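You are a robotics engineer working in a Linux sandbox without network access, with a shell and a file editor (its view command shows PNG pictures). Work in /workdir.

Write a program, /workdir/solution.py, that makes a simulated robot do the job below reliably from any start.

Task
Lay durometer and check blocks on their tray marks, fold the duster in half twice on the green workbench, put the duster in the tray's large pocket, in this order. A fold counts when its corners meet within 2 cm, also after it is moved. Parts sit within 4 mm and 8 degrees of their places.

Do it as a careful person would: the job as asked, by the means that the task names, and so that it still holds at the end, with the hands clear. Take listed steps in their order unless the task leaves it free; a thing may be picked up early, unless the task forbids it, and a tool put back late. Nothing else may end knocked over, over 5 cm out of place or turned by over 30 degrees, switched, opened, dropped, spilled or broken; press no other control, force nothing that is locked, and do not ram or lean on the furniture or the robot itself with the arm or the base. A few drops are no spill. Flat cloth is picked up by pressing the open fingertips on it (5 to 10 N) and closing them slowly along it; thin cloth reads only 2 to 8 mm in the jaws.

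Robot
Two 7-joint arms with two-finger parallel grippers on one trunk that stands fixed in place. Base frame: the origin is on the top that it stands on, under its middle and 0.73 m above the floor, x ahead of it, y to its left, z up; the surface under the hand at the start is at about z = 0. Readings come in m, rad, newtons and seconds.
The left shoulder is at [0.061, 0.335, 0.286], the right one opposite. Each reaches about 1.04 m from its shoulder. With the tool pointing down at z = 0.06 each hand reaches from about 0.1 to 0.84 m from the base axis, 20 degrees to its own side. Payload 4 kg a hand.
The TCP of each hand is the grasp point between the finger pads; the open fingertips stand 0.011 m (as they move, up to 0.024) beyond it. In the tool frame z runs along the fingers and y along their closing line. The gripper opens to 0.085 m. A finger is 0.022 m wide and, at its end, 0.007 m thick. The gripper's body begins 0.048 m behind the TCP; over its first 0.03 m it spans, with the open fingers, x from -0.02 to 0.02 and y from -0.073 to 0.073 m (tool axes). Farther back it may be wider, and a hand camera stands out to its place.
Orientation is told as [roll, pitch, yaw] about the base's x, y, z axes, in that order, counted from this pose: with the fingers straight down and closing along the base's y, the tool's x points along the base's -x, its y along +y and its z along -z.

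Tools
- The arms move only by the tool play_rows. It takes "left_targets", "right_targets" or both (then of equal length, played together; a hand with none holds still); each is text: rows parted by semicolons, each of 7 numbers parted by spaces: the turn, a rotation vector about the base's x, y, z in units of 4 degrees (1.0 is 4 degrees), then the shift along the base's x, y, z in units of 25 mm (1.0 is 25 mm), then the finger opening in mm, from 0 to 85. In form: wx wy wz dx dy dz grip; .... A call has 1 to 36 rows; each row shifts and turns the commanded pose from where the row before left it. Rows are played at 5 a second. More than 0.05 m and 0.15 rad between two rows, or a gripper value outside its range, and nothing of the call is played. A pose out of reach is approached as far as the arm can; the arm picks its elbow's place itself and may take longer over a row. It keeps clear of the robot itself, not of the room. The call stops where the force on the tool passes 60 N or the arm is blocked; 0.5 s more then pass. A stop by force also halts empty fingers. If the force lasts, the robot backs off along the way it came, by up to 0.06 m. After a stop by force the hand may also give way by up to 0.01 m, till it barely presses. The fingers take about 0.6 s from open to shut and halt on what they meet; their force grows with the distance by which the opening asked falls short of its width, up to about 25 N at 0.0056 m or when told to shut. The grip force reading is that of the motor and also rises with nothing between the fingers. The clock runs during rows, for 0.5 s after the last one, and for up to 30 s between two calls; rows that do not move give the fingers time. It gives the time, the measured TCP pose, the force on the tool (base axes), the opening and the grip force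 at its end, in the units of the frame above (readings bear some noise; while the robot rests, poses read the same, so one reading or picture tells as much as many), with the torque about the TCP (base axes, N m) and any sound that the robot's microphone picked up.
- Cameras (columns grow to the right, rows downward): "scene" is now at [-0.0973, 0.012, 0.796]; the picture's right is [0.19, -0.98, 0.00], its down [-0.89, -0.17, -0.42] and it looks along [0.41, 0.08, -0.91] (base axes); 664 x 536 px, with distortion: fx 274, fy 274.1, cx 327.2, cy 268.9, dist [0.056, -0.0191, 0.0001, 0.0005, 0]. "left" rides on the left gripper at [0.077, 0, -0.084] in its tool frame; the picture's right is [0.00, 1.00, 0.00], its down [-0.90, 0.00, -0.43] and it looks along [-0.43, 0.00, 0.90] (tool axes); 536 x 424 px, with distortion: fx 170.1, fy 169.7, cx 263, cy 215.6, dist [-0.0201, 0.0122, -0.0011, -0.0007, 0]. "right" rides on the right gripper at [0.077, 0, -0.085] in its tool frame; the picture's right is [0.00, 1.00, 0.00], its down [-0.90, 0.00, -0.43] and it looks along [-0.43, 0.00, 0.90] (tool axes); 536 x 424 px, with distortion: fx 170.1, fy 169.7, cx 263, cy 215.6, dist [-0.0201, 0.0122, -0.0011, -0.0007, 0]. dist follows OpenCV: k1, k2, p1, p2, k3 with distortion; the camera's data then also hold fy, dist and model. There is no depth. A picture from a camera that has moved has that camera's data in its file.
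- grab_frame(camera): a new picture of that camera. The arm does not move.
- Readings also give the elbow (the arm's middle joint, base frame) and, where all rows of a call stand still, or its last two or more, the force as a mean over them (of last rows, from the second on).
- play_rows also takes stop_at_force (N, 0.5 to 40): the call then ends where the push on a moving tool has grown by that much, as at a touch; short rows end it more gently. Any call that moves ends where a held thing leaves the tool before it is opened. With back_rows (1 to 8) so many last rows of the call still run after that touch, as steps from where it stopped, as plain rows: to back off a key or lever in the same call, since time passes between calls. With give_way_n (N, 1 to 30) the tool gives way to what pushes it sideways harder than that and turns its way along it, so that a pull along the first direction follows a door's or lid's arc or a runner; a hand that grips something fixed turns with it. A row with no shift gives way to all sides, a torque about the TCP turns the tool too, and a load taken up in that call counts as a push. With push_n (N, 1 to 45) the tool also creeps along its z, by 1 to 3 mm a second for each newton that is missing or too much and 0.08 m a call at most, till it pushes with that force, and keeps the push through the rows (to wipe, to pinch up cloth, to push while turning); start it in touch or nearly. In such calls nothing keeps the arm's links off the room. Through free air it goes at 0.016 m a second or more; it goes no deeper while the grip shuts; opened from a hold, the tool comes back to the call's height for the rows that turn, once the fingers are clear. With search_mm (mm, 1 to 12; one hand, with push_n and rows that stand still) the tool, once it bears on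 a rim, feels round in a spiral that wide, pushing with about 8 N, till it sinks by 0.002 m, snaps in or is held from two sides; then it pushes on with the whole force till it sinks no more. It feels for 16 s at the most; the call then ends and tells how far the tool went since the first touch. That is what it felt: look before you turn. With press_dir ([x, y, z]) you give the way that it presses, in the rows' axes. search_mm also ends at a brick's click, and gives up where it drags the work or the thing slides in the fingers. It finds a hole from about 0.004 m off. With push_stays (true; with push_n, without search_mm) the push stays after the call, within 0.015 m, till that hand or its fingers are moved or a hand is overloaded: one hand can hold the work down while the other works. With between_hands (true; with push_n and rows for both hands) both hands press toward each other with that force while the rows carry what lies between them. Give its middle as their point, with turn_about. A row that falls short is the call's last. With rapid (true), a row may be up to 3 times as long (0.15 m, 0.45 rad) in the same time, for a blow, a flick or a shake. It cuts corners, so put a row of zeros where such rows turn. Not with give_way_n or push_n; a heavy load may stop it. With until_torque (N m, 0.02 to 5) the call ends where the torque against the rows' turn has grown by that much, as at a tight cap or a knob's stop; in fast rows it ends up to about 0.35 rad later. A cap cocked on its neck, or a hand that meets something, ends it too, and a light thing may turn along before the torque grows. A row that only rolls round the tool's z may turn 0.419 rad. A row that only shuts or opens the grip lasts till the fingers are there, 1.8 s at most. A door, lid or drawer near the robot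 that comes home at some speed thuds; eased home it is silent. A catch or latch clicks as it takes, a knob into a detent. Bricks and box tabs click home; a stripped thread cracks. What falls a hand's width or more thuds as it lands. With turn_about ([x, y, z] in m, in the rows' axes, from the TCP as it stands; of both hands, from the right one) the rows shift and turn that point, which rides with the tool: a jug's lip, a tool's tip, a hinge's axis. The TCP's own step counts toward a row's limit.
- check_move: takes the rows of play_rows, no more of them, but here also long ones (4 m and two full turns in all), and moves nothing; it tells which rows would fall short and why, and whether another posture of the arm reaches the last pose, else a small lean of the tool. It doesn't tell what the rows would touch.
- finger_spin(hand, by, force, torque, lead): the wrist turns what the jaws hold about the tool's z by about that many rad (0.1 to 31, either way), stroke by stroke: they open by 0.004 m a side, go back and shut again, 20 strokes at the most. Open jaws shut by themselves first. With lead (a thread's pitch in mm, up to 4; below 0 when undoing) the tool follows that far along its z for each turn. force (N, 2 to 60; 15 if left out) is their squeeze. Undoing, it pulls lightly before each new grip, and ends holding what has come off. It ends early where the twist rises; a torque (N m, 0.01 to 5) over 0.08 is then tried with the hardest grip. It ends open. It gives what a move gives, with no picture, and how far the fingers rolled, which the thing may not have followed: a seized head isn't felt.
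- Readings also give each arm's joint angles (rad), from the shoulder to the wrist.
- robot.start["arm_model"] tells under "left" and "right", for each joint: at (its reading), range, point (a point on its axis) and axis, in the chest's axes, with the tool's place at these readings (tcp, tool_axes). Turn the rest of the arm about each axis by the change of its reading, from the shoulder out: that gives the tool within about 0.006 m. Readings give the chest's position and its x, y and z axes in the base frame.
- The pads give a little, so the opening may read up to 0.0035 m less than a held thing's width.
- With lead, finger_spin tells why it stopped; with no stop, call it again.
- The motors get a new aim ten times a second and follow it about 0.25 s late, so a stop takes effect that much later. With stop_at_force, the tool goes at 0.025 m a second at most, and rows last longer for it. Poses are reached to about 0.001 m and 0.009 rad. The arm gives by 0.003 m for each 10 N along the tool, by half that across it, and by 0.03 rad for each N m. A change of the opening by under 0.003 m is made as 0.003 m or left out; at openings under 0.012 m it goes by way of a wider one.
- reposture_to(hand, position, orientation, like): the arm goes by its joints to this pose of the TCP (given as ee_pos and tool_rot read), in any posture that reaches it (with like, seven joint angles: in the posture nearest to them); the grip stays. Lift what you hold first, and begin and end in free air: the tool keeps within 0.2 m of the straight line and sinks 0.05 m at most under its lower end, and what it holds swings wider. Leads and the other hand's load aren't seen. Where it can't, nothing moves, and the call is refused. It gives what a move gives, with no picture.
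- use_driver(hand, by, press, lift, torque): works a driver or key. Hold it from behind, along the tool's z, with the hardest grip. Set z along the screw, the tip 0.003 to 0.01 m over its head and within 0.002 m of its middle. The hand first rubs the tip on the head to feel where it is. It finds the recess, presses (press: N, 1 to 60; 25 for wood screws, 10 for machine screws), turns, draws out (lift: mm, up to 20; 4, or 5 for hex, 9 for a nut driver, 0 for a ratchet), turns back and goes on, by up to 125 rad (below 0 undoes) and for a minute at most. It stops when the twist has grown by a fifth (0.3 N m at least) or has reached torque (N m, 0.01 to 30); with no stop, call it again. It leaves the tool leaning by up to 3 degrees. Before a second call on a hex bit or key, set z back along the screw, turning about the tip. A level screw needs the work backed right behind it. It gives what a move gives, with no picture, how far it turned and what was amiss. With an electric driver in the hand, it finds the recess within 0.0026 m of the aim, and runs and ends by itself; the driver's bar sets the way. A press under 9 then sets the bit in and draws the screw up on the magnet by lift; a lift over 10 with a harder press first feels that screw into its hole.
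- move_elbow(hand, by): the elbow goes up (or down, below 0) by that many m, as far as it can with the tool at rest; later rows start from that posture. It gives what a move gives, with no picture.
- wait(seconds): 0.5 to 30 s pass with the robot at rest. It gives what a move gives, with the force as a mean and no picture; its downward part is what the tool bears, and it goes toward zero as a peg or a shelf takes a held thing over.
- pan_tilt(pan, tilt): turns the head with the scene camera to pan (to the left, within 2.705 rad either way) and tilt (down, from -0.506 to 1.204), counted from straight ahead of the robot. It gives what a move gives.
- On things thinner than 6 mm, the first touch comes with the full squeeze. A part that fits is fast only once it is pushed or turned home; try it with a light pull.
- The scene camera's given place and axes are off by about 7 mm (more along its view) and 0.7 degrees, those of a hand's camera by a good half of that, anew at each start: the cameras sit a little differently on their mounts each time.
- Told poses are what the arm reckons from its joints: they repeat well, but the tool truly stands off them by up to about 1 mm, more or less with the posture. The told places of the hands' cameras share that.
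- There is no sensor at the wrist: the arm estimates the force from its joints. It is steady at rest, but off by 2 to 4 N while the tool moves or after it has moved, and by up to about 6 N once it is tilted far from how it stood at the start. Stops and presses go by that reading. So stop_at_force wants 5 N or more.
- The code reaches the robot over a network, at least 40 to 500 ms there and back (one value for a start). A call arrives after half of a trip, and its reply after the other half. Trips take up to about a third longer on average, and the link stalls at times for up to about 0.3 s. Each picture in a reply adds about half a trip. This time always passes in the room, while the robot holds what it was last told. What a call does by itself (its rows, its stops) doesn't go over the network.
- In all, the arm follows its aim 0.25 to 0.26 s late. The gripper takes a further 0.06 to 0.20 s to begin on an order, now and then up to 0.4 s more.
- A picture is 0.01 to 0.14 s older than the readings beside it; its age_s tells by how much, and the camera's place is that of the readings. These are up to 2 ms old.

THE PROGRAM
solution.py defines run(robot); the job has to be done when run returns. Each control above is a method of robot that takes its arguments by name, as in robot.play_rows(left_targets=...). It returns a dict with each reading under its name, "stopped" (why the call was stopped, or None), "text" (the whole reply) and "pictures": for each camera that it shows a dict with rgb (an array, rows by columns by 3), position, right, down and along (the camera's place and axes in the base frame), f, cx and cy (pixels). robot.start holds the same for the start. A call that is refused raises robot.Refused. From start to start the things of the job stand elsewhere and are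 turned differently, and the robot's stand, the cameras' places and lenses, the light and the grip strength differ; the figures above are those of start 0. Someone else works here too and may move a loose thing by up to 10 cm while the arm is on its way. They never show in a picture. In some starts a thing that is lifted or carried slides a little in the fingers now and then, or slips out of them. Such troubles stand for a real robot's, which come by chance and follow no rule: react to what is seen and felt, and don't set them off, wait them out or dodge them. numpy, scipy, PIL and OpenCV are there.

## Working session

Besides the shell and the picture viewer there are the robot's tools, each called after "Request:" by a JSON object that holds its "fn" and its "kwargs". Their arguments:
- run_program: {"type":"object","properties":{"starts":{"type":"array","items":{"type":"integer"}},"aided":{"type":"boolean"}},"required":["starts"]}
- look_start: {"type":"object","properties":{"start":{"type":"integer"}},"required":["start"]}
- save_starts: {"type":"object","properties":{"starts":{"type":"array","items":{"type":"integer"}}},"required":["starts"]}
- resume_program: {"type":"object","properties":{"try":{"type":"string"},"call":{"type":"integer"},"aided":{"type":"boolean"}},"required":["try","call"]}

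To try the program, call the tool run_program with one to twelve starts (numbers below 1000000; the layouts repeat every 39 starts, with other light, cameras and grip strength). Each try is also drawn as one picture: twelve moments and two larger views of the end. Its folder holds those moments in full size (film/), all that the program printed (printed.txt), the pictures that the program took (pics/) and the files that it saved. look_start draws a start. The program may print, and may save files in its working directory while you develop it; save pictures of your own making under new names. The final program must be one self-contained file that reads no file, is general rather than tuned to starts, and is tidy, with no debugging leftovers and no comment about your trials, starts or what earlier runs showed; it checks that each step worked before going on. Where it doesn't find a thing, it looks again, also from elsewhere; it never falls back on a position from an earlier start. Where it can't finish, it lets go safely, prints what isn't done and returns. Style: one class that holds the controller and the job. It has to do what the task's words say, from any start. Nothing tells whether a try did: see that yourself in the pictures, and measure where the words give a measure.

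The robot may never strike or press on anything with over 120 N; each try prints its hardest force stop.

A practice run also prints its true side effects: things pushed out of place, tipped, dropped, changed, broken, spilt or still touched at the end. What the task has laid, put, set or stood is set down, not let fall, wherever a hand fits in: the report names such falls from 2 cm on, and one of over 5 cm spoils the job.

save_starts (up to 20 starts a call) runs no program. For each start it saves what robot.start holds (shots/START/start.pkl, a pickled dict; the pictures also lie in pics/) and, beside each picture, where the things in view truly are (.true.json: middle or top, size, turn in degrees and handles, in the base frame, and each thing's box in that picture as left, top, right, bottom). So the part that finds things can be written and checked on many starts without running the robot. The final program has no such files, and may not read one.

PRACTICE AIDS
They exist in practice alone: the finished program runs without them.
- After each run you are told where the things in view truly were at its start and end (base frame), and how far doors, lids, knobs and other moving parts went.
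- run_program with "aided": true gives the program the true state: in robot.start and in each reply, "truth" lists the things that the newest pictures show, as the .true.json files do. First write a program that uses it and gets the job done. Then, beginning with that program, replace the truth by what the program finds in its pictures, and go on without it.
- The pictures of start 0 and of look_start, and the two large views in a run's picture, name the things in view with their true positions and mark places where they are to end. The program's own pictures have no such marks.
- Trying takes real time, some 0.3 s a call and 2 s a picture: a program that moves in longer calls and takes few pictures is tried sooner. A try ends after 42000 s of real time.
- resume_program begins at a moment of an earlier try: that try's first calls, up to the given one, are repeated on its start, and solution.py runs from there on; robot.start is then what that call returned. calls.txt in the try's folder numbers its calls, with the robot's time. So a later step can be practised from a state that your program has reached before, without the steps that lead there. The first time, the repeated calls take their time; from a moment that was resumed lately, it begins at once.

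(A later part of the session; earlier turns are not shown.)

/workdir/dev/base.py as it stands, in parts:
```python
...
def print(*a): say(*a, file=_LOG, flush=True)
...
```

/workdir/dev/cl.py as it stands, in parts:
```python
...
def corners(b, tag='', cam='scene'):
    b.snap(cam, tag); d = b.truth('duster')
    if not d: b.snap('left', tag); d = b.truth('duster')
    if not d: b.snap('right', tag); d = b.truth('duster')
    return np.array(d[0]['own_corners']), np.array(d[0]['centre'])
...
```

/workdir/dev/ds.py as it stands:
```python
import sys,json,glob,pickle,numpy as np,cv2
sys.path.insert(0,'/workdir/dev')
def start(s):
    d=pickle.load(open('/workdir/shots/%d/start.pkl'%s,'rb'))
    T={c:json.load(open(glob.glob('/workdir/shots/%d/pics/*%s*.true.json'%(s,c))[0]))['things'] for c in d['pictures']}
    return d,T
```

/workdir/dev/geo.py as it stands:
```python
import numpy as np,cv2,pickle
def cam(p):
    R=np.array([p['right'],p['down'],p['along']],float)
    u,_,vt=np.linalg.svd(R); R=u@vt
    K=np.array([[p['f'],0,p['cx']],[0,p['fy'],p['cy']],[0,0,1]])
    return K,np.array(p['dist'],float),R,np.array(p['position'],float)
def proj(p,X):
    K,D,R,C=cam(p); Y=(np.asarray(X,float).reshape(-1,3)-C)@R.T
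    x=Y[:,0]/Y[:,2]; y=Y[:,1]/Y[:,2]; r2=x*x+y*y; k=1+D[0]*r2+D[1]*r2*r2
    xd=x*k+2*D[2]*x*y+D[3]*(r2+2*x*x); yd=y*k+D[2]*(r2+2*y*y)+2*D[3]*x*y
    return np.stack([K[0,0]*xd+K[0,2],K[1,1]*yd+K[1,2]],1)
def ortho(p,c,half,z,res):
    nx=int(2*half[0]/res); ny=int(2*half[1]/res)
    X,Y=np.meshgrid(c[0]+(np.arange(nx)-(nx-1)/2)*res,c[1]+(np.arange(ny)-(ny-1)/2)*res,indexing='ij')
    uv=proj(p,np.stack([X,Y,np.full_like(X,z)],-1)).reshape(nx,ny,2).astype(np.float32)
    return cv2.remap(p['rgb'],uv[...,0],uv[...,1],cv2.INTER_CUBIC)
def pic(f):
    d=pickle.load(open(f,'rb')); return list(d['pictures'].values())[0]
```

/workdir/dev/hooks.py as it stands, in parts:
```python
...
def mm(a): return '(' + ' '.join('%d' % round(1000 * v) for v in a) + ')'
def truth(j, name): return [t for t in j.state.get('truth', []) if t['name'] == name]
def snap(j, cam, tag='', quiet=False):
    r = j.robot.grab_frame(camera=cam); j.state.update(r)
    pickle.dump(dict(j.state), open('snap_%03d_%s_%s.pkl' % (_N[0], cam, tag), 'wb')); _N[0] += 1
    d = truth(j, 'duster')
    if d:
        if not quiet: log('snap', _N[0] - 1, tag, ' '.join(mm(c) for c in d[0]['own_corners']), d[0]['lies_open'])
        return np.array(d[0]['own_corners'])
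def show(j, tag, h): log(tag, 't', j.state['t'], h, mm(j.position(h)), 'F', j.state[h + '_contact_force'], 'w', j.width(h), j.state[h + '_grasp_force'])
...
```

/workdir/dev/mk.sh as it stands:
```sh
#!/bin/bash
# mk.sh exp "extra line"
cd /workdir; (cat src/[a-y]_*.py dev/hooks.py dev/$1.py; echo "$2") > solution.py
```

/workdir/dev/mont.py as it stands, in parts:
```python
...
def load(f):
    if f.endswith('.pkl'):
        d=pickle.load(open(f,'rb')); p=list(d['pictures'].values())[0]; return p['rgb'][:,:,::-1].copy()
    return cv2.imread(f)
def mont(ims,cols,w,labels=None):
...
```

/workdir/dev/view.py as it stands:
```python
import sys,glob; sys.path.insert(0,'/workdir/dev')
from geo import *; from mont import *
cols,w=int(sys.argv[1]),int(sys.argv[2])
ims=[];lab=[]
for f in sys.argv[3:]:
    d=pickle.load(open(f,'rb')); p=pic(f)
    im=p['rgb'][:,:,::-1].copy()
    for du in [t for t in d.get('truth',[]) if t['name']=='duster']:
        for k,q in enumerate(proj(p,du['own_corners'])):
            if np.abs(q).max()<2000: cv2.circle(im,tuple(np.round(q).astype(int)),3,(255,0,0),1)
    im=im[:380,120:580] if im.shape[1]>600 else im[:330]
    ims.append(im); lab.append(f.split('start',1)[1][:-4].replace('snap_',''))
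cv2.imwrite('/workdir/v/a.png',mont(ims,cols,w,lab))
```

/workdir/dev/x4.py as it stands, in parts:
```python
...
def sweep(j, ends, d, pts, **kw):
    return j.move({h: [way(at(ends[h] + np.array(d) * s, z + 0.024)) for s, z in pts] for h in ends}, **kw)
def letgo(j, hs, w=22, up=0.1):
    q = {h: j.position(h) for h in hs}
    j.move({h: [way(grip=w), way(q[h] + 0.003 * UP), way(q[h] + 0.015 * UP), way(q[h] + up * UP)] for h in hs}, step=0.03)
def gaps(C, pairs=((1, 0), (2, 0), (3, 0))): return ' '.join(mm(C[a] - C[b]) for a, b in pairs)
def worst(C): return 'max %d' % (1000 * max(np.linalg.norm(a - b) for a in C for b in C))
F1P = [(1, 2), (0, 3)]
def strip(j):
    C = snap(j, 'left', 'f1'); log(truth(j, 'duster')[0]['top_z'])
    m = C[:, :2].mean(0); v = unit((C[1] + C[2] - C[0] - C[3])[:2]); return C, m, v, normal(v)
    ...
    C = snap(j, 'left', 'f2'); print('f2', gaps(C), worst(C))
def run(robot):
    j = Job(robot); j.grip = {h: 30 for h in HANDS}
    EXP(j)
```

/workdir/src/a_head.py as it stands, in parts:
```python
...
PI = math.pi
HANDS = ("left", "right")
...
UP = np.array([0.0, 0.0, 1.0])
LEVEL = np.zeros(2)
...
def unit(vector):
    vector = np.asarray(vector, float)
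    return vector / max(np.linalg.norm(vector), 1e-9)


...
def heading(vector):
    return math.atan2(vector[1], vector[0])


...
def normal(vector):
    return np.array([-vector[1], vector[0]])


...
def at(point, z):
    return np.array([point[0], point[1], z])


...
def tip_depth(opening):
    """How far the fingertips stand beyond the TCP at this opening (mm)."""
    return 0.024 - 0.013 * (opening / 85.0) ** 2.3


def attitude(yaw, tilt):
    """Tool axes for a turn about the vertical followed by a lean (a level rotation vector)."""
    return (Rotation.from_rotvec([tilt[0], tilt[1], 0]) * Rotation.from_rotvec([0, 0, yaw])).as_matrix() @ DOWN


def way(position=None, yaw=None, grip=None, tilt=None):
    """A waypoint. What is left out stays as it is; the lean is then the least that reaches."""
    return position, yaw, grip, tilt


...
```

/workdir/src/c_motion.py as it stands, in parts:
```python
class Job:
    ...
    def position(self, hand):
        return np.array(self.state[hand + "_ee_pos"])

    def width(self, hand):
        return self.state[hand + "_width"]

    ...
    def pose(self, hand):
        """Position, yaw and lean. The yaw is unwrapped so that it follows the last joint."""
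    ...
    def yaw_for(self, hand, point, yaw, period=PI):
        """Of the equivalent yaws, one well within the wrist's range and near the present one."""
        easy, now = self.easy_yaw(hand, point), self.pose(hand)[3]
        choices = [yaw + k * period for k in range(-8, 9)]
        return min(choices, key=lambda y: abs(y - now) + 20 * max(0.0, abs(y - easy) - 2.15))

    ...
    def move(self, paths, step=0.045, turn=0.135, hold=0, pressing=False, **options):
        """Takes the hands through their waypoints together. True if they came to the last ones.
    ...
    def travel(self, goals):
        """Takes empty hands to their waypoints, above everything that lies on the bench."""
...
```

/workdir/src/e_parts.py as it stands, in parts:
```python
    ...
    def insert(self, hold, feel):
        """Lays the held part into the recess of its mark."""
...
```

View /workdir/v/a.png

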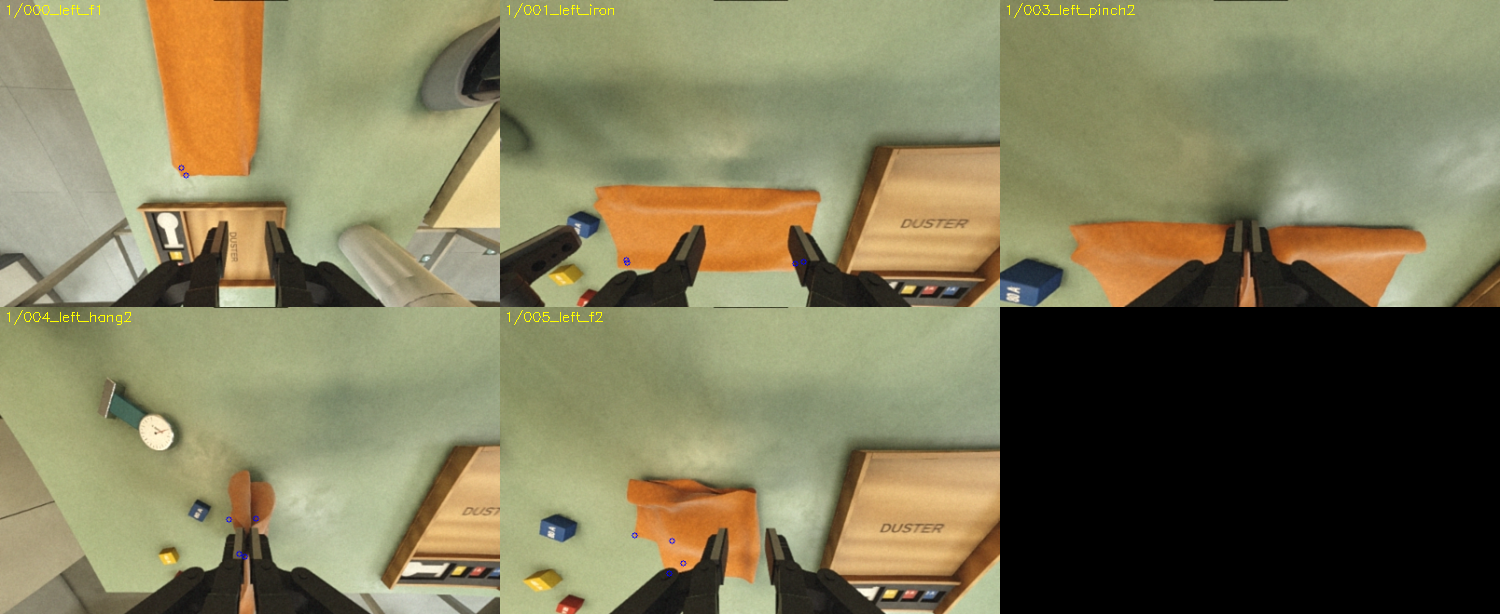

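```bash
cd /workdir && cat > dev/crop.py <<'E'
import sys; sys.path.insert(0,'/workdir/dev')
from geo import *; from mont import *
cols,w,x0,y0,x1,y1=map(int,sys.argv[1:7]); ims=[];lab=[]
for f in sys.argv[7:]:
    im=pic(f)['rgb'][y0:y1,x0:x1,::-1].copy(); ims.append(cv2.resize(im,None,fx=w/(x1-x0),fy=w/(x1-x0),interpolation=cv2.INTER_CUBIC)); lab.append(f.split('/')[1][:3]+f.split('snap_')[1][:-4])
cv2.imwrite('/workdir/v/a.png',mont(ims,cols,w,lab))
E
python3 dev/crop.py 3 480 183 150 343 290 runs/029_start1/snap_001* runs/032_start1/snap_002* runs/033_start1/snap_001*
```

```text
(no output)
```

View /workdir/v/a.png

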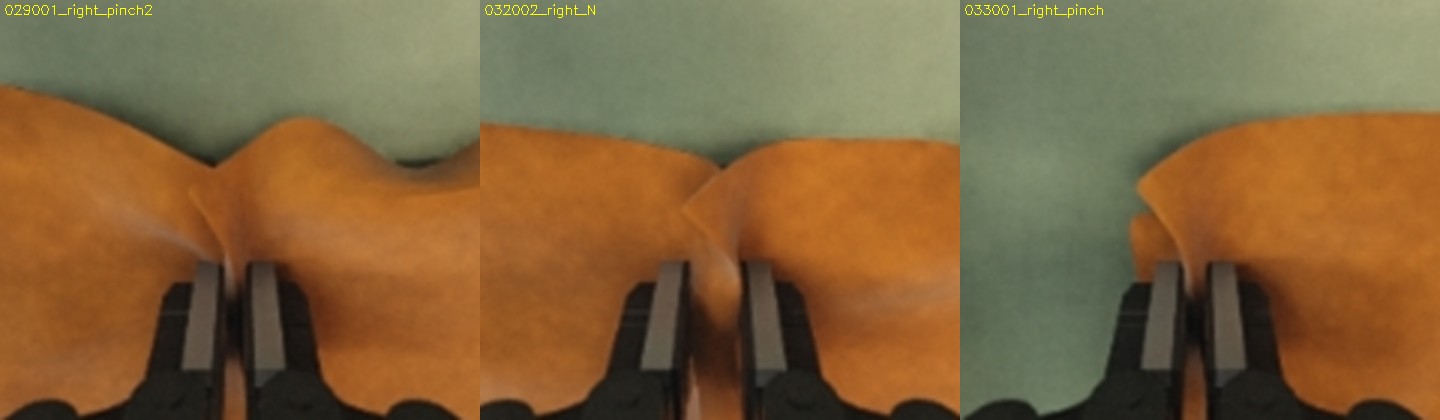

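```bash
cd /workdir && python3 - <<'E'
s=open('dev/x4.py').read()
b=s.index('def run(robot):')
s=s[:b]+'''def touch(j, spots, w):
    def P(h, dz): return way(at(spots[h][0], tip_depth(w) + dz), spots[h][1], w, LEVEL)
    j.move({h: [P(h, 0.05), P(h, 0.008), P(h, -0.001)] for h in spots}, step=[0.045, 0.03, 0.005], hold=1)
    return {h: j.position(h)[2] - tip_depth(1000 * j.width(h)) for h in spots}
def gather(j, spots, dz, w, press=0.0015, n=7):
    def P(h, ww, d): return way(at(spots[h][0], tip_depth(ww) + dz[h] - 0.001 - d), spots[h][1], ww, LEVEL)
    j.move({h: [P(h, ww, press) for ww in np.linspace(w, 14, n + 1)] + [P(h, 0, 0)] for h in spots}, pressing=True, hold=1)
    for h in spots: show(j, 'shut dz %.1f' % (dz[h] * 1000), h)
def e6(j, near, far, side, w=59):
    C, m, v, n = strip(j); m = (C[2, :2] + C[3, :2]) / 2 + v * side
    ends = {'left': m + n * near, 'right': m + n * far}; yaws = {'left': heading(n) - PI, 'right': heading(n)}
    spots = {h: (ends[h], j.yaw_for(h, ends[h], yaws[h], 2 * PI)) for h in ends}
    j.travel({h: way(at(ends[h] + v * (0.1 if h == 'left' else -0.1), 0.12), spots[h][1], w) for h in ends})
    dz = touch(j, spots, w)
    for h in ('right', 'left'):
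        gather(j, {h: spots[h]}, dz, w); C = snap(j, h, 'pinch2'); print('pinch', gaps(C, F1P), j.width(h))
    ends['left'] = ends['left'] + n * 0.002
    sweep(j, ends, (0, -1), [(0, 0.05), (0.04, 0.12), (0.11, 0.17)], step=0.03, hold=2)
    C = snap(j, 'left', 'hang2'); print('hang', gaps(C), j.width('left'), j.width('right'))
    sweep(j, ends, (0, -1), [(0.11, 0.15), (0.07, 0.12), (-0.07, 0.025), (-0.09, 0.01)], step=0.025)
    letgo(j, list(ends), 30, 0.1)
    C = snap(j, 'left', 'f2'); print('f2', gaps(C), worst(C))
'''+s[b:]
open('dev/x4.py','w').write(s)
E
dev/mk.sh x4 "EXP=lambda j: e6(j,0.140,0.012,-0.003)"
```

```text
(no output)
```

Request:
{"fn": "resume_program", "kwargs": {"try": "027_start1", "call": 30, "aided": true}}

```text
start 1: the program ran to its end; ended at 89 s after 12 calls; force stops 0; side effects: none; picture: runs/035_start1/film.png
truly, at the start (base frame, m): dial durometer middle [0.224, -0.268, 0.012], turned -125.0 degrees; check block middle [0.483, -0.281, 0.01], turned 13.0 degrees; check block middle [0.556, -0.268, 0.01], turned -35.0 degrees; check block middle [0.372, -0.202, 0.01], turned 148.0 degrees; duster middle [0.405, -0.043, 0.018], its own corners [[0.502, -0.046, 0.021], [0.406, 0.041, 0.001], [0.3, 0.073, 0.001], [0.411, -0.181, 0.001]], 36% lying open; green workbench top [0.27, 0.083, 0.0], turned 90.0 degrees; tray's large pocket top [0.367, 0.345, 0.008], turned 90.0 degrees; wooden kit tray middle [0.41, 0.345, 0.015], turned 90.0 degrees
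truly, at the end (base frame, m): dial durometer middle [0.224, -0.268, 0.012], turned -125.0 degrees; check block middle [0.483, -0.281, 0.01], turned 13.0 degrees; check block middle [0.556, -0.268, 0.01], turned -35.0 degrees; check block middle [0.372, -0.202, 0.01], turned 148.0 degrees; duster middle [0.387, 0.019, 0.006], its own corners [[0.461, -0.064, 0.001], [0.452, -0.053, 0.003], [0.445, -0.068, 0.002], [0.433, -0.07, 0.001]], 26% lying open; green workbench top [0.27, 0.083, 0.0], turned 90.0 degrees; tray's large pocket top [0.367, 0.345, 0.008], turned 90.0 degrees; wooden kit tray middle [0.41, 0.345, 0.015], turned 90.0 degrees
pinch (10 -12 -5) (9 5 0) 0.0043
pinch (19 -2 -3) (23 0 0) 0.0019
hang (3 -2 -3) (-6 8 -7) (-26 3 -9) 0.0019 0.0043
f2 (-9 11 2) (-16 -4 1) (-28 -6 0) max 28
```

```bash
cd /workdir && dev/mk.sh x4 "EXP=lambda j: e6(j,0.135,0.008,-0.001,80)"
```

```text
(no output)
```

Request:
{"fn": "resume_program", "kwargs": {"try": "027_start1", "call": 30, "aided": true}}

```text
start 1: the program ran to its end; ended at 88 s after 12 calls; force stops 0; side effects: none; picture: runs/036_start1/film.png
truly, at the start (base frame, m): dial durometer middle [0.224, -0.268, 0.012], turned -125.0 degrees; check block middle [0.483, -0.281, 0.01], turned 13.0 degrees; check block middle [0.556, -0.268, 0.01], turned -35.0 degrees; check block middle [0.372, -0.202, 0.01], turned 148.0 degrees; duster middle [0.405, -0.043, 0.018], its own corners [[0.502, -0.046, 0.021], [0.406, 0.041, 0.001], [0.3, 0.073, 0.001], [0.411, -0.181, 0.001]], 36% lying open; green workbench top [0.27, 0.083, 0.0], turned 90.0 degrees; tray's large pocket top [0.367, 0.345, 0.008], turned 90.0 degrees; wooden kit tray middle [0.41, 0.345, 0.015],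 turned 90.0 degrees
truly, at the end (base frame, m): dial durometer middle [0.224, -0.268, 0.012], turned -125.0 degrees; check block middle [0.483, -0.281, 0.01], turned 13.0 degrees; check block middle [0.556, -0.268, 0.01], turned -35.0 degrees; check block middle [0.372, -0.202, 0.01], turned 148.0 degrees; duster middle [0.395, 0.033, 0.005], its own corners [[0.49, -0.038, 0.001], [0.477, -0.009, 0.005], [0.426, -0.068, 0.001], [0.465, -0.044, 0.001]], 28% lying open; green workbench top [0.27, 0.083, 0.0], turned 90.0 degrees; tray's large pocket top [0.367, 0.345, 0.008], turned 90.0 degrees; wooden kit tray middle [0.41, 0.345, 0.015], turned 90.0 degrees
pinch (28 -24 -5) (17 11 0) 0.0025
pinch (36 -14 -5) (25 5 0) 0.0025
hang (-10 -2 -3) (-57 7 -36) (-24 6 -9) 0.0025 0.0025
f2 (-13 29 4) (-64 -30 0) (-25 -6 0) max 78
```

```bash
cd /workdir; for r in 035 036; do grep "^snap" runs/${r}_start1/log.txt | grep -v f1| cut -c1-200; done; python3 dev/view.py 4 380 runs/03[56]_start1/snap_00[1-9]*.pkl
```

```text
snap 1 pinch2 (484 -147 1) (486 124 1) (476 136 6) (475 -152 1) 0.47
snap 2 pinch2 (466 -156 1) (473 137 1) (454 139 4) (443 -156 1) 0.45
snap 3 hang2 (457 -131 24) (460 -133 21) (451 -123 17) (431 -128 15) 0.08
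snap 4 f2 (461 -64 1) (452 -53 3) (445 -68 2) (433 -70 1) 0.26
snap 1 pinch2 (502 -120 1) (502 112 1) (474 136 6) (485 -131 1) 0.46
snap 2 pinch2 (487 -132 1) (476 124 1) (440 138 6) (462 -137 1) 0.43
snap 3 hang2 (482 -124 43) (472 -126 40) (425 -117 7) (458 -118 34) 0.07
snap 4 f2 (490 -38 1) (477 -9 5) (426 -68 1) (465 -44 1) 0.28
```

View /workdir/v/a.png

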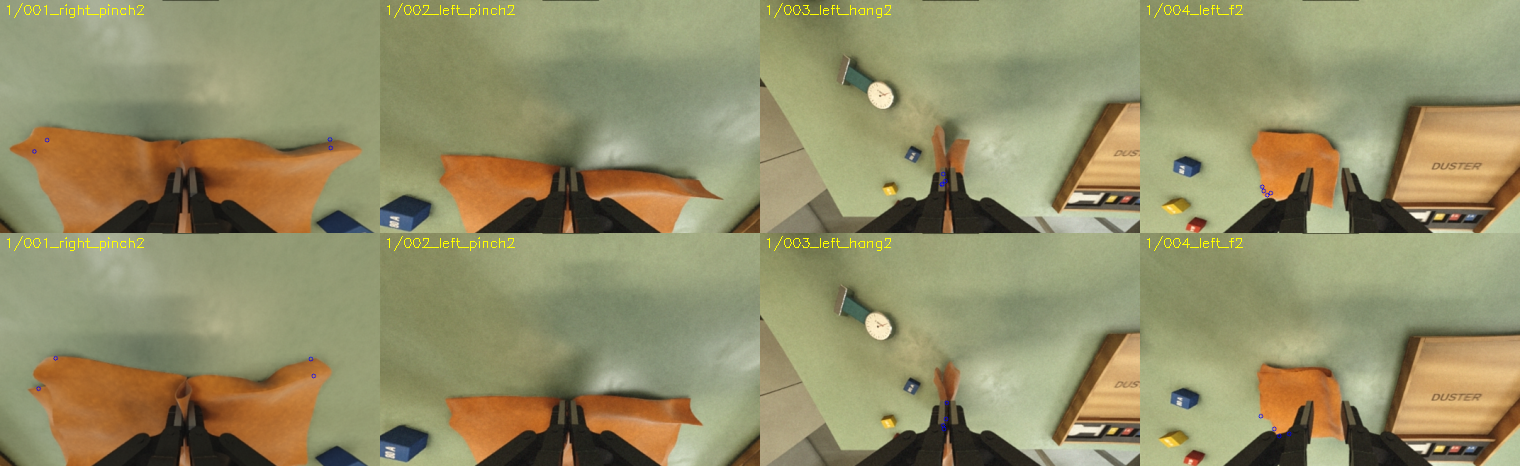

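```bash
cd /workdir
python3 - <<'E'
import pickle,glob
f=sorted(glob.glob('/workdir/runs/016_start1/snap*fold*'))[0]
print([t for t in pickle.load(open(f,'rb'))['truth'] if t['name']=='duster'])
E
sed -i 's/j.grip = {h: 30 for h in HANDS}/j.grip = {h: 1000 * j.width(h) for h in HANDS}/' dev/x4.py; dev/mk.sh x4 "EXP=lambda j: e6(j,0.140,0.022,0.0)"
```

```text
[{'name': 'duster', 'centre': [0.472, 0.003, 0.002], 'corners': [[0.383, 0.167, 0.001], [0.394, -0.169, 0.001], [0.542, -0.156, 0.015], [0.541, 0.172, 0.001]], 'top_z': 0.022, 'own_corners': [[0.515, -0.148, 0.003], [0.538, 0.165, 0.002], [0.541, 0.172, 0.001], [0.538, -0.153, 0.001]], 'lies_open': 0.51}]
```

Request:
{"fn": "resume_program", "kwargs": {"try": "016_start1", "call": 33, "aided": true}}

```text
start 1: the program ran to its end; ended at 94 s after 12 calls; force stops 0; side effects: none; picture: runs/037_start1/film.png
truly, at the start (base frame, m): dial durometer middle [0.224, -0.268, 0.012], turned -125.0 degrees; check block middle [0.483, -0.281, 0.01], turned 13.0 degrees; check block middle [0.556, -0.268, 0.01], turned -35.0 degrees; check block middle [0.372, -0.202, 0.01], turned 148.0 degrees; duster middle [0.405, -0.043, 0.018], its own corners [[0.502, -0.046, 0.021], [0.406, 0.041, 0.001], [0.3, 0.073, 0.001], [0.411, -0.181, 0.001]], 36% lying open; green workbench top [0.27, 0.083, 0.0], turned 90.0 degrees; tray's large pocket top [0.367, 0.345, 0.008], turned 90.0 degrees; wooden kit tray middle [0.41, 0.345, 0.015], turned 90.0 degrees
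truly, at the end (base frame, m): dial durometer middle [0.224, -0.268, 0.012], turned -125.0 degrees; check block middle [0.483, -0.281, 0.01], turned 13.0 degrees; check block middle [0.556, -0.268, 0.01], turned -35.0 degrees; check block middle [0.372, -0.202, 0.01], turned 148.0 degrees; duster middle [0.464, 0.041, 0.004], its own corners [[0.53, -0.046, 0.002], [0.518, -0.012, 0.003], [0.52, -0.043, 0.001], [0.541, -0.051, 0.001]], 27% lying open; green workbench top [0.27, 0.083, 0.0], turned 90.0 degrees; tray's large pocket top [0.367, 0.345, 0.008], turned 90.0 degrees; wooden kit tray middle [0.41, 0.345, 0.015], turned 90.0 degrees
truly, parts that move: stapler arm turns from 0 (shut) to 9 (open) degrees: -0 at the start, -0 to -0 on the way, -0 at the end
pinch (0 -15 -2) (-40 5 1) 0.0043
pinch (2 -16 -2) (-38 12 1) 0.0047
hang (11 10 12) (8 16 -8) (18 15 -9) 0.0025 0.004
f2 (-12 34 1) (-10 3 -1) (11 -5 -1) max 45
```

```bash
cd /workdir; for r in 037; do cat runs/${r}_start1/log.txt | cut -c1-200; done; python3 dev/view.py 3 480 runs/037_start1/snap_00*.pkl
```

```text
snap 0 f1 (515 -148 3) (538 165 2) (541 172 1) (538 -153 1) 0.51
0.022
shut dz 2.1 t 82.3 right (517 10 26) F [1.3, -0.2, 1.5] w 0.0043 5.0
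snap 1 pinch2 (537 -122 2) (558 133 2) (558 148 4) (577 -127 1) 0.47
shut dz 2.3 t 85.7 left (400 14 26) F [-3.3, -1.6, -0.8] w 0.0047 3.6
snap 2 pinch2 (517 -124 2) (536 136 2) (534 152 4) (555 -136 1) 0.42
snap 3 hang2 (529 -102 28) (540 -92 40) (537 -86 20) (547 -87 19) 0.06
snap 4 f2 (530 -46 2) (518 -12 3) (520 -43 1) (541 -51 1) 0.27
```

View /workdir/v/a.png

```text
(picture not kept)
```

```bash
cd /workdir
python3 - <<'E'
s=open('dev/x4.py').read()
b=s.index('def run(robot):')
s=s[:b]+'''def tips(p, z, yaw, tilt, grip=None, w=0): return way(at(p, z) - attitude(0, tilt)[:, 2] * tip_depth(w), yaw, grip, tilt)
def stamp(j, spec):
    """spec: hand -> (tip, inward)"""
    ys = {h: j.yaw_for(h, spec[h][0], heading(spec[h][1]) - PI / 2) for h in spec}
    def P(h, s, z): return tips(spec[h][0] + spec[h][1] * s, z, ys[h], LEVEL, 0)
    j.travel({h: P(h, 0.004, 0.06) for h in spec})
    j.move({h: [P(h, s, z) for s, z in ((0.004, 0.02), (0.018, 0.003), (0.02, -0.001), (0.02, -0.001), (0.008, -0.001), (0.008, 0.02), (0.008, 0.1))] for h in spec}, step=[0.03, 0.005, 0.005, 0.005, 0.005, 0.02, 0.04])
def lay(j, ends, d, lean, zend, L=0.17):
    d = np.array(d, float); q = {h: j.pose(h) for h in ends}
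    def P(h, s, z, a): return tips(ends[h] + d * s, z, None, normal(d) * a)
    j.move({h: [way(q[h][:3] + 0.05 * UP), way(at((q[h][:2] + ends[h] - 0.2 * d) / 2, 0.15)), P(h, -0.2, L, 0)] for h in ends}, step=0.03, hold=2)
    C = snap(j, 'left', 'hang'); print('hang', gaps(C), *[j.width(h) for h in ends])
    j.move({h: [P(h, -0.2, 0.15, 0), P(h, -0.16, 0.12, 0.15 * lean), P(h, -0.03, zend + 0.015, lean), P(h, 0, zend, lean)] for h in ends}, step=0.025)
    q = {h: j.pose(h) for h in ends}; out = {h: -attitude(0, q[h][4:])[:, 2] for h in ends}
    j.move({h: [way(grip=16), way(q[h][:3] + 0.01 * out[h], tilt=q[h][4:]), way(q[h][:3] + 0.045 * out[h], tilt=q[h][4:]), way(at(ends[h], 0.16), tilt=LEVEL)] for h in ends}, step=0.03)
def e7(j, lean, zend, w=59):
    j.grip = {h: 0 for h in HANDS}
    j.move({h: way(j.position(h) + 0.006 * UP) for h in HANDS}); letgo(j, HANDS, up=0.06)
    C = snap(j, 'left', 'flat')
    stamp(j, {'left': (C[1, :2], unit([-1, -1])), 'right': (C[0, :2], unit([-1, 1]))})
    C = snap(j, 'left', 'ironed'); snap(j, 'right', 'ironed'); print('ironed', [mm(c) for c in C], truth(j, 'duster')[0]['top_z'])
    e8(j, lean, zend, w)
def e8(j, lean, zend, w=59):
    C = snap(j, 'left', 'flat')
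    L, R = C[[1, 2], :2].mean(0), C[[0, 3], :2].mean(0); v = unit(L - R)
    ends = {'left': L - 0.016 * v, 'right': R + 0.016 * v}; spots = {h: (p, j.yaw_for(h, p, heading(v))) for h, p in ends.items()}
    j.travel({h: way(at(ends[h], 0.09), spots[h][1], w) for h in ends})
    gather(j, spots, touch(j, spots, w), w)
    lay(j, {h: p + [0.04, 0] for h, p in ends.items()}, (1, 0), lean, zend)
    C = snap(j, 'left', 'f1'); snap(j, 'right', 'f1'); t = truth(j, 'duster')[0]; print('f1', gaps(C, F1P), t['top_z'], [mm(c) for c in t['corners']])
'''+s[b:]
open('dev/x4.py','w').write(s)
E
dev/mk.sh x4 "EXP=lambda j: e7(j,0.6,0.016)"
```

```text
(no output)
```

Request:
{"fn": "resume_program", "kwargs": {"try": "008_start1", "call": 18, "aided": true}}

```text
start 1: the program ran to its end; ended at 76 s after 17 calls; force stops 0; side effects: none; picture: runs/038_start1/film.png
truly, at the start (base frame, m): dial durometer middle [0.224, -0.268, 0.012], turned -125.0 degrees; check block middle [0.483, -0.281, 0.01], turned 13.0 degrees; check block middle [0.556, -0.268, 0.01], turned -35.0 degrees; check block middle [0.372, -0.202, 0.01], turned 148.0 degrees; duster middle [0.405, -0.043, 0.018], its own corners [[0.502, -0.046, 0.021], [0.406, 0.041, 0.001], [0.3, 0.073, 0.001], [0.411, -0.181, 0.001]], 36% lying open; green workbench top [0.27, 0.083, 0.0], turned 90.0 degrees; tray's large pocket top [0.367, 0.345, 0.008], turned 90.0 degrees; wooden kit tray middle [0.41, 0.345, 0.015], turned 90.0 degrees
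truly, at the end (base frame, m): dial durometer middle [0.224, -0.268, 0.012], turned -125.0 degrees; check block middle [0.483, -0.281, 0.01], turned 13.0 degrees; check block middle [0.556, -0.268, 0.01], turned -35.0 degrees; check block middle [0.372, -0.202, 0.01], turned 148.0 degrees; duster middle [0.41, 0.005, 0.003], its own corners [[0.316, -0.142, 0.001], [0.36, 0.177, 0.01], [0.337, 0.168, 0.001], [0.33, -0.166, 0.001]], 50% lying open; green workbench top [0.27, 0.083, 0.0], turned 90.0 degrees; tray's large pocket top [0.367, 0.345, 0.008], turned 90.0 degrees; wooden kit tray middle [0.41, 0.345, 0.015], turned 90.0 degrees
ironed ['(575 -170 1)', '(604 156 1)', '(275 167 1)', '(265 -164 1)'] 0.015
hang (27 320 40) (-3 308 16) (-27 -21 30) 0.0019 0.0019
f1 (23 9 9) (-14 24 0) 0.028 ['(330 -166 1)', '(476 -166 22)', '(503 160 1)', '(337 168 1)']
```

```bash
cd /workdir; r=$(ls runs | tail -1); cat runs/$r/log.txt | cut -c1-200; python3 dev/view.py 3 480 runs/$r/snap_00[0-24-9]*.pkl; tail -18 runs/$r/calls.txt | tr '\n' ';'
```

```text
snap 0 flat (574 -160 1) (589 160 1) (266 164 1) (262 -165 1) 0.97
snap 1 ironed (575 -170 1) (604 156 1) (275 167 1) (265 -164 1) 0.95
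snap 2 ironed (575 -170 1) (604 156 1) (275 167 1) (265 -164 1) 0.95
snap 3 flat (575 -170 1) (604 156 1) (275 167 1) (265 -164 1) 0.95
shut dz 2.1 t 66.9 left (439 146 26) F [-3.5, -2.4, -0.3] w 0.0019 29.7
shut dz 1.7 t 66.9 right (421 -150 25) F [-0.1, -0.7, 2.2] w 0.0019 29.1
snap 4 hang (266 -149 7) (293 171 47) (263 159 23) (239 -170 37) 0.11
snap 5 f1 (316 -142 1) (360 177 10) (337 168 1) (330 -166 1) 0.5
snap 6 f1 (316 -142 1) (360 177 10) (337 168 1) (330 -166 1) 0.5
18 46.0 s play_rows;19 46.8 s play_rows;20 49.6 s play_rows;21 49.7 s grab_frame;22 50.9 s play_rows;23 54.7 s play_rows;24 54.7 s grab_frame;25 54.8 s grab_frame;26 54.9 s grab_frame;27 57.2 s play_rows;28 58.9 s play_rows;29 66.9 s play_rows;30 69.9 s play_rows;31 69.9 s grab_frame;32 73.3 s play_rows;33 75.9 s play_rows;34 75.9 s grab_frame;35 76.0 s grab_frame;
```

View /workdir/v/a.png

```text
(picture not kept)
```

```bash
cd /workdir
python3 - <<'E'
import glob,pickle,numpy as np,collections
S=set(); out=collections.defaultdict(list)
for f in sorted(glob.glob('runs/0*/snap*.pkl')):
    try: d=pickle.load(open(f,'rb'))
    except Exception as e: continue
    st=f.split('/')[1].split('_')[1]
    for t in d.get('truth',[]):
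        if t['name']=='duster':
            O=np.array(t['own_corners'])
            for c in t['corners']:
                D=np.linalg.norm(O-c,axis=1); k=D.argmin()
                key=(st,k,tuple(np.round(np.array(c)*300)))
                if key in S or not 0.004<D[k]<0.036: continue
                S.add(key); out[st].append(round(float(D[k])*1000,1))
for st in out: print(st,sorted(out[st]))
E
python3 - <<'E'
import sys,pickle,glob,numpy as np
sys.path.insert(0,'/workdir/dev')
from ds import start
for s in (0,1,5,13): 
    d,T=start(s); print([t for t in (T['scene'] if isinstance(T,dict) else T) if t['name']=='duster'][:1])
E
```

```text
start0 [11.1, 28.9, 32.5]
start10 [16.0, 32.0]
start20 [16.2, 33.3]
start31 [13.5, 15.6, 15.8, 16.7, 17.7, 29.0, 30.7, 30.9, 31.6, 32.2, 32.7, 33.5]
start1 [7.3, 7.8, 8.8, 8.8, 9.5, 10.5, 10.9, 11.4, 12.4, 12.8, 13.0, 13.5, 13.5, 13.6, 13.7, 14.1, 14.2, 14.3, 14.4, 14.5, 14.6, 14.6, 14.6, 14.7, 14.7, 14.9, 14.9, 15.0, 15.0, 15.1, 15.2, 15.2, 15.3, 15.3, 15.3, 15.3, 15.3, 15.4, 15.4, 15.4, 15.5, 15.5, 15.6, 15.6, 15.7, 15.9, 15.9, 16.0, 16.1, 16.1, 16.1, 16.2, 16.3, 16.3, 16.4, 16.5, 16.9, 17.2, 19.6, 19.6, 20.1, 20.5, 21.2, 21.4, 22.1, 22.7, 22.7, 23.0, 23.1, 23.7, 24.2, 26.2, 26.9, 27.0, 27.7, 27.7, 28.4, 28.7, 29.3, 30.0, 30.0, 31.2, 31.2, 31.5, 32.2, 32.3, 34.8]
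start11 [9.9, 14.0, 14.5, 15.0, 27.3, 27.4, 29.5, 30.9, 31.3, 32.3]
start14 [11.4, 17.0, 19.1, 28.0, 32.9]
start22 [30.5, 31.3, 32.3]
start23 [8.0, 8.1, 27.2]
start25 [13.9, 13.9, 17.2, 28.9, 32.7]
start7 [15.4, 15.7, 16.4, 31.3, 32.9, 33.2]
[{'name': 'duster', 'centre': [0.424, -0.053, 0.02], 'corners': [[0.31, -0.016, 0.018], [0.398, -0.152, 0.001], [0.523, -0.041, 0.001], [0.409, 0.049, 0.017]], 'top_z': 0.055, 'own_corners': [[0.507, -0.083, 0.021], [0.476, 0.027, 0.001], [0.422, -0.005, 0.033], [0.398, -0.152, 0.001]], 'lies_open': 0.25, 'box': [347, 208, 410, 263]}]
[{'name': 'duster', 'centre': [0.405, -0.043, 0.018], 'corners': [[0.299, -0.119, 0.017], [0.411, -0.181, 0.001], [0.513, 0.002, 0.016], [0.3, 0.073, 0.001]], 'top_z': 0.066, 'own_corners': [[0.502, -0.046, 0.021], [0.406, 0.041, 0.001], [0.3, 0.073, 0.001], [0.411, -0.181, 0.001]], 'lies_open': 0.36, 'box': [326, 168, 424, 252]}]
[{'name': 'duster', 'centre': [0.301, 0.092, 0.02], 'corners': [[0.182, 0.076, 0.002], [0.268, -0.035, 0.002], [0.393, 0.083, 0.004], [0.298, 0.221, 0.003]], 'top_z': 0.06, 'own_corners': [[0.393, 0.083, 0.004], [0.363, 0.17, 0.02], [0.298, 0.221, 0.003], [0.284, 0.012, 0.002]], 'lies_open': 0.32, 'box': [301, 208, 386, 280]}]
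[{'name': 'duster', 'centre': [0.269, -0.259, 0.021], 'corners': [[0.156, -0.319, 0.013], [0.28, -0.381, 0.01], [0.356, -0.2, 0.001], [0.239, -0.18, 0.001]], 'top_z': 0.062, 'own_corners': [[0.355, -0.272, 0.021], [0.279, -0.18, 0.001], [0.308, -0.208, 0.048], [0.229, -0.349, 0.001]], 'lies_open': 0.24, 'box': [345, 215, 411, 267]}]
```

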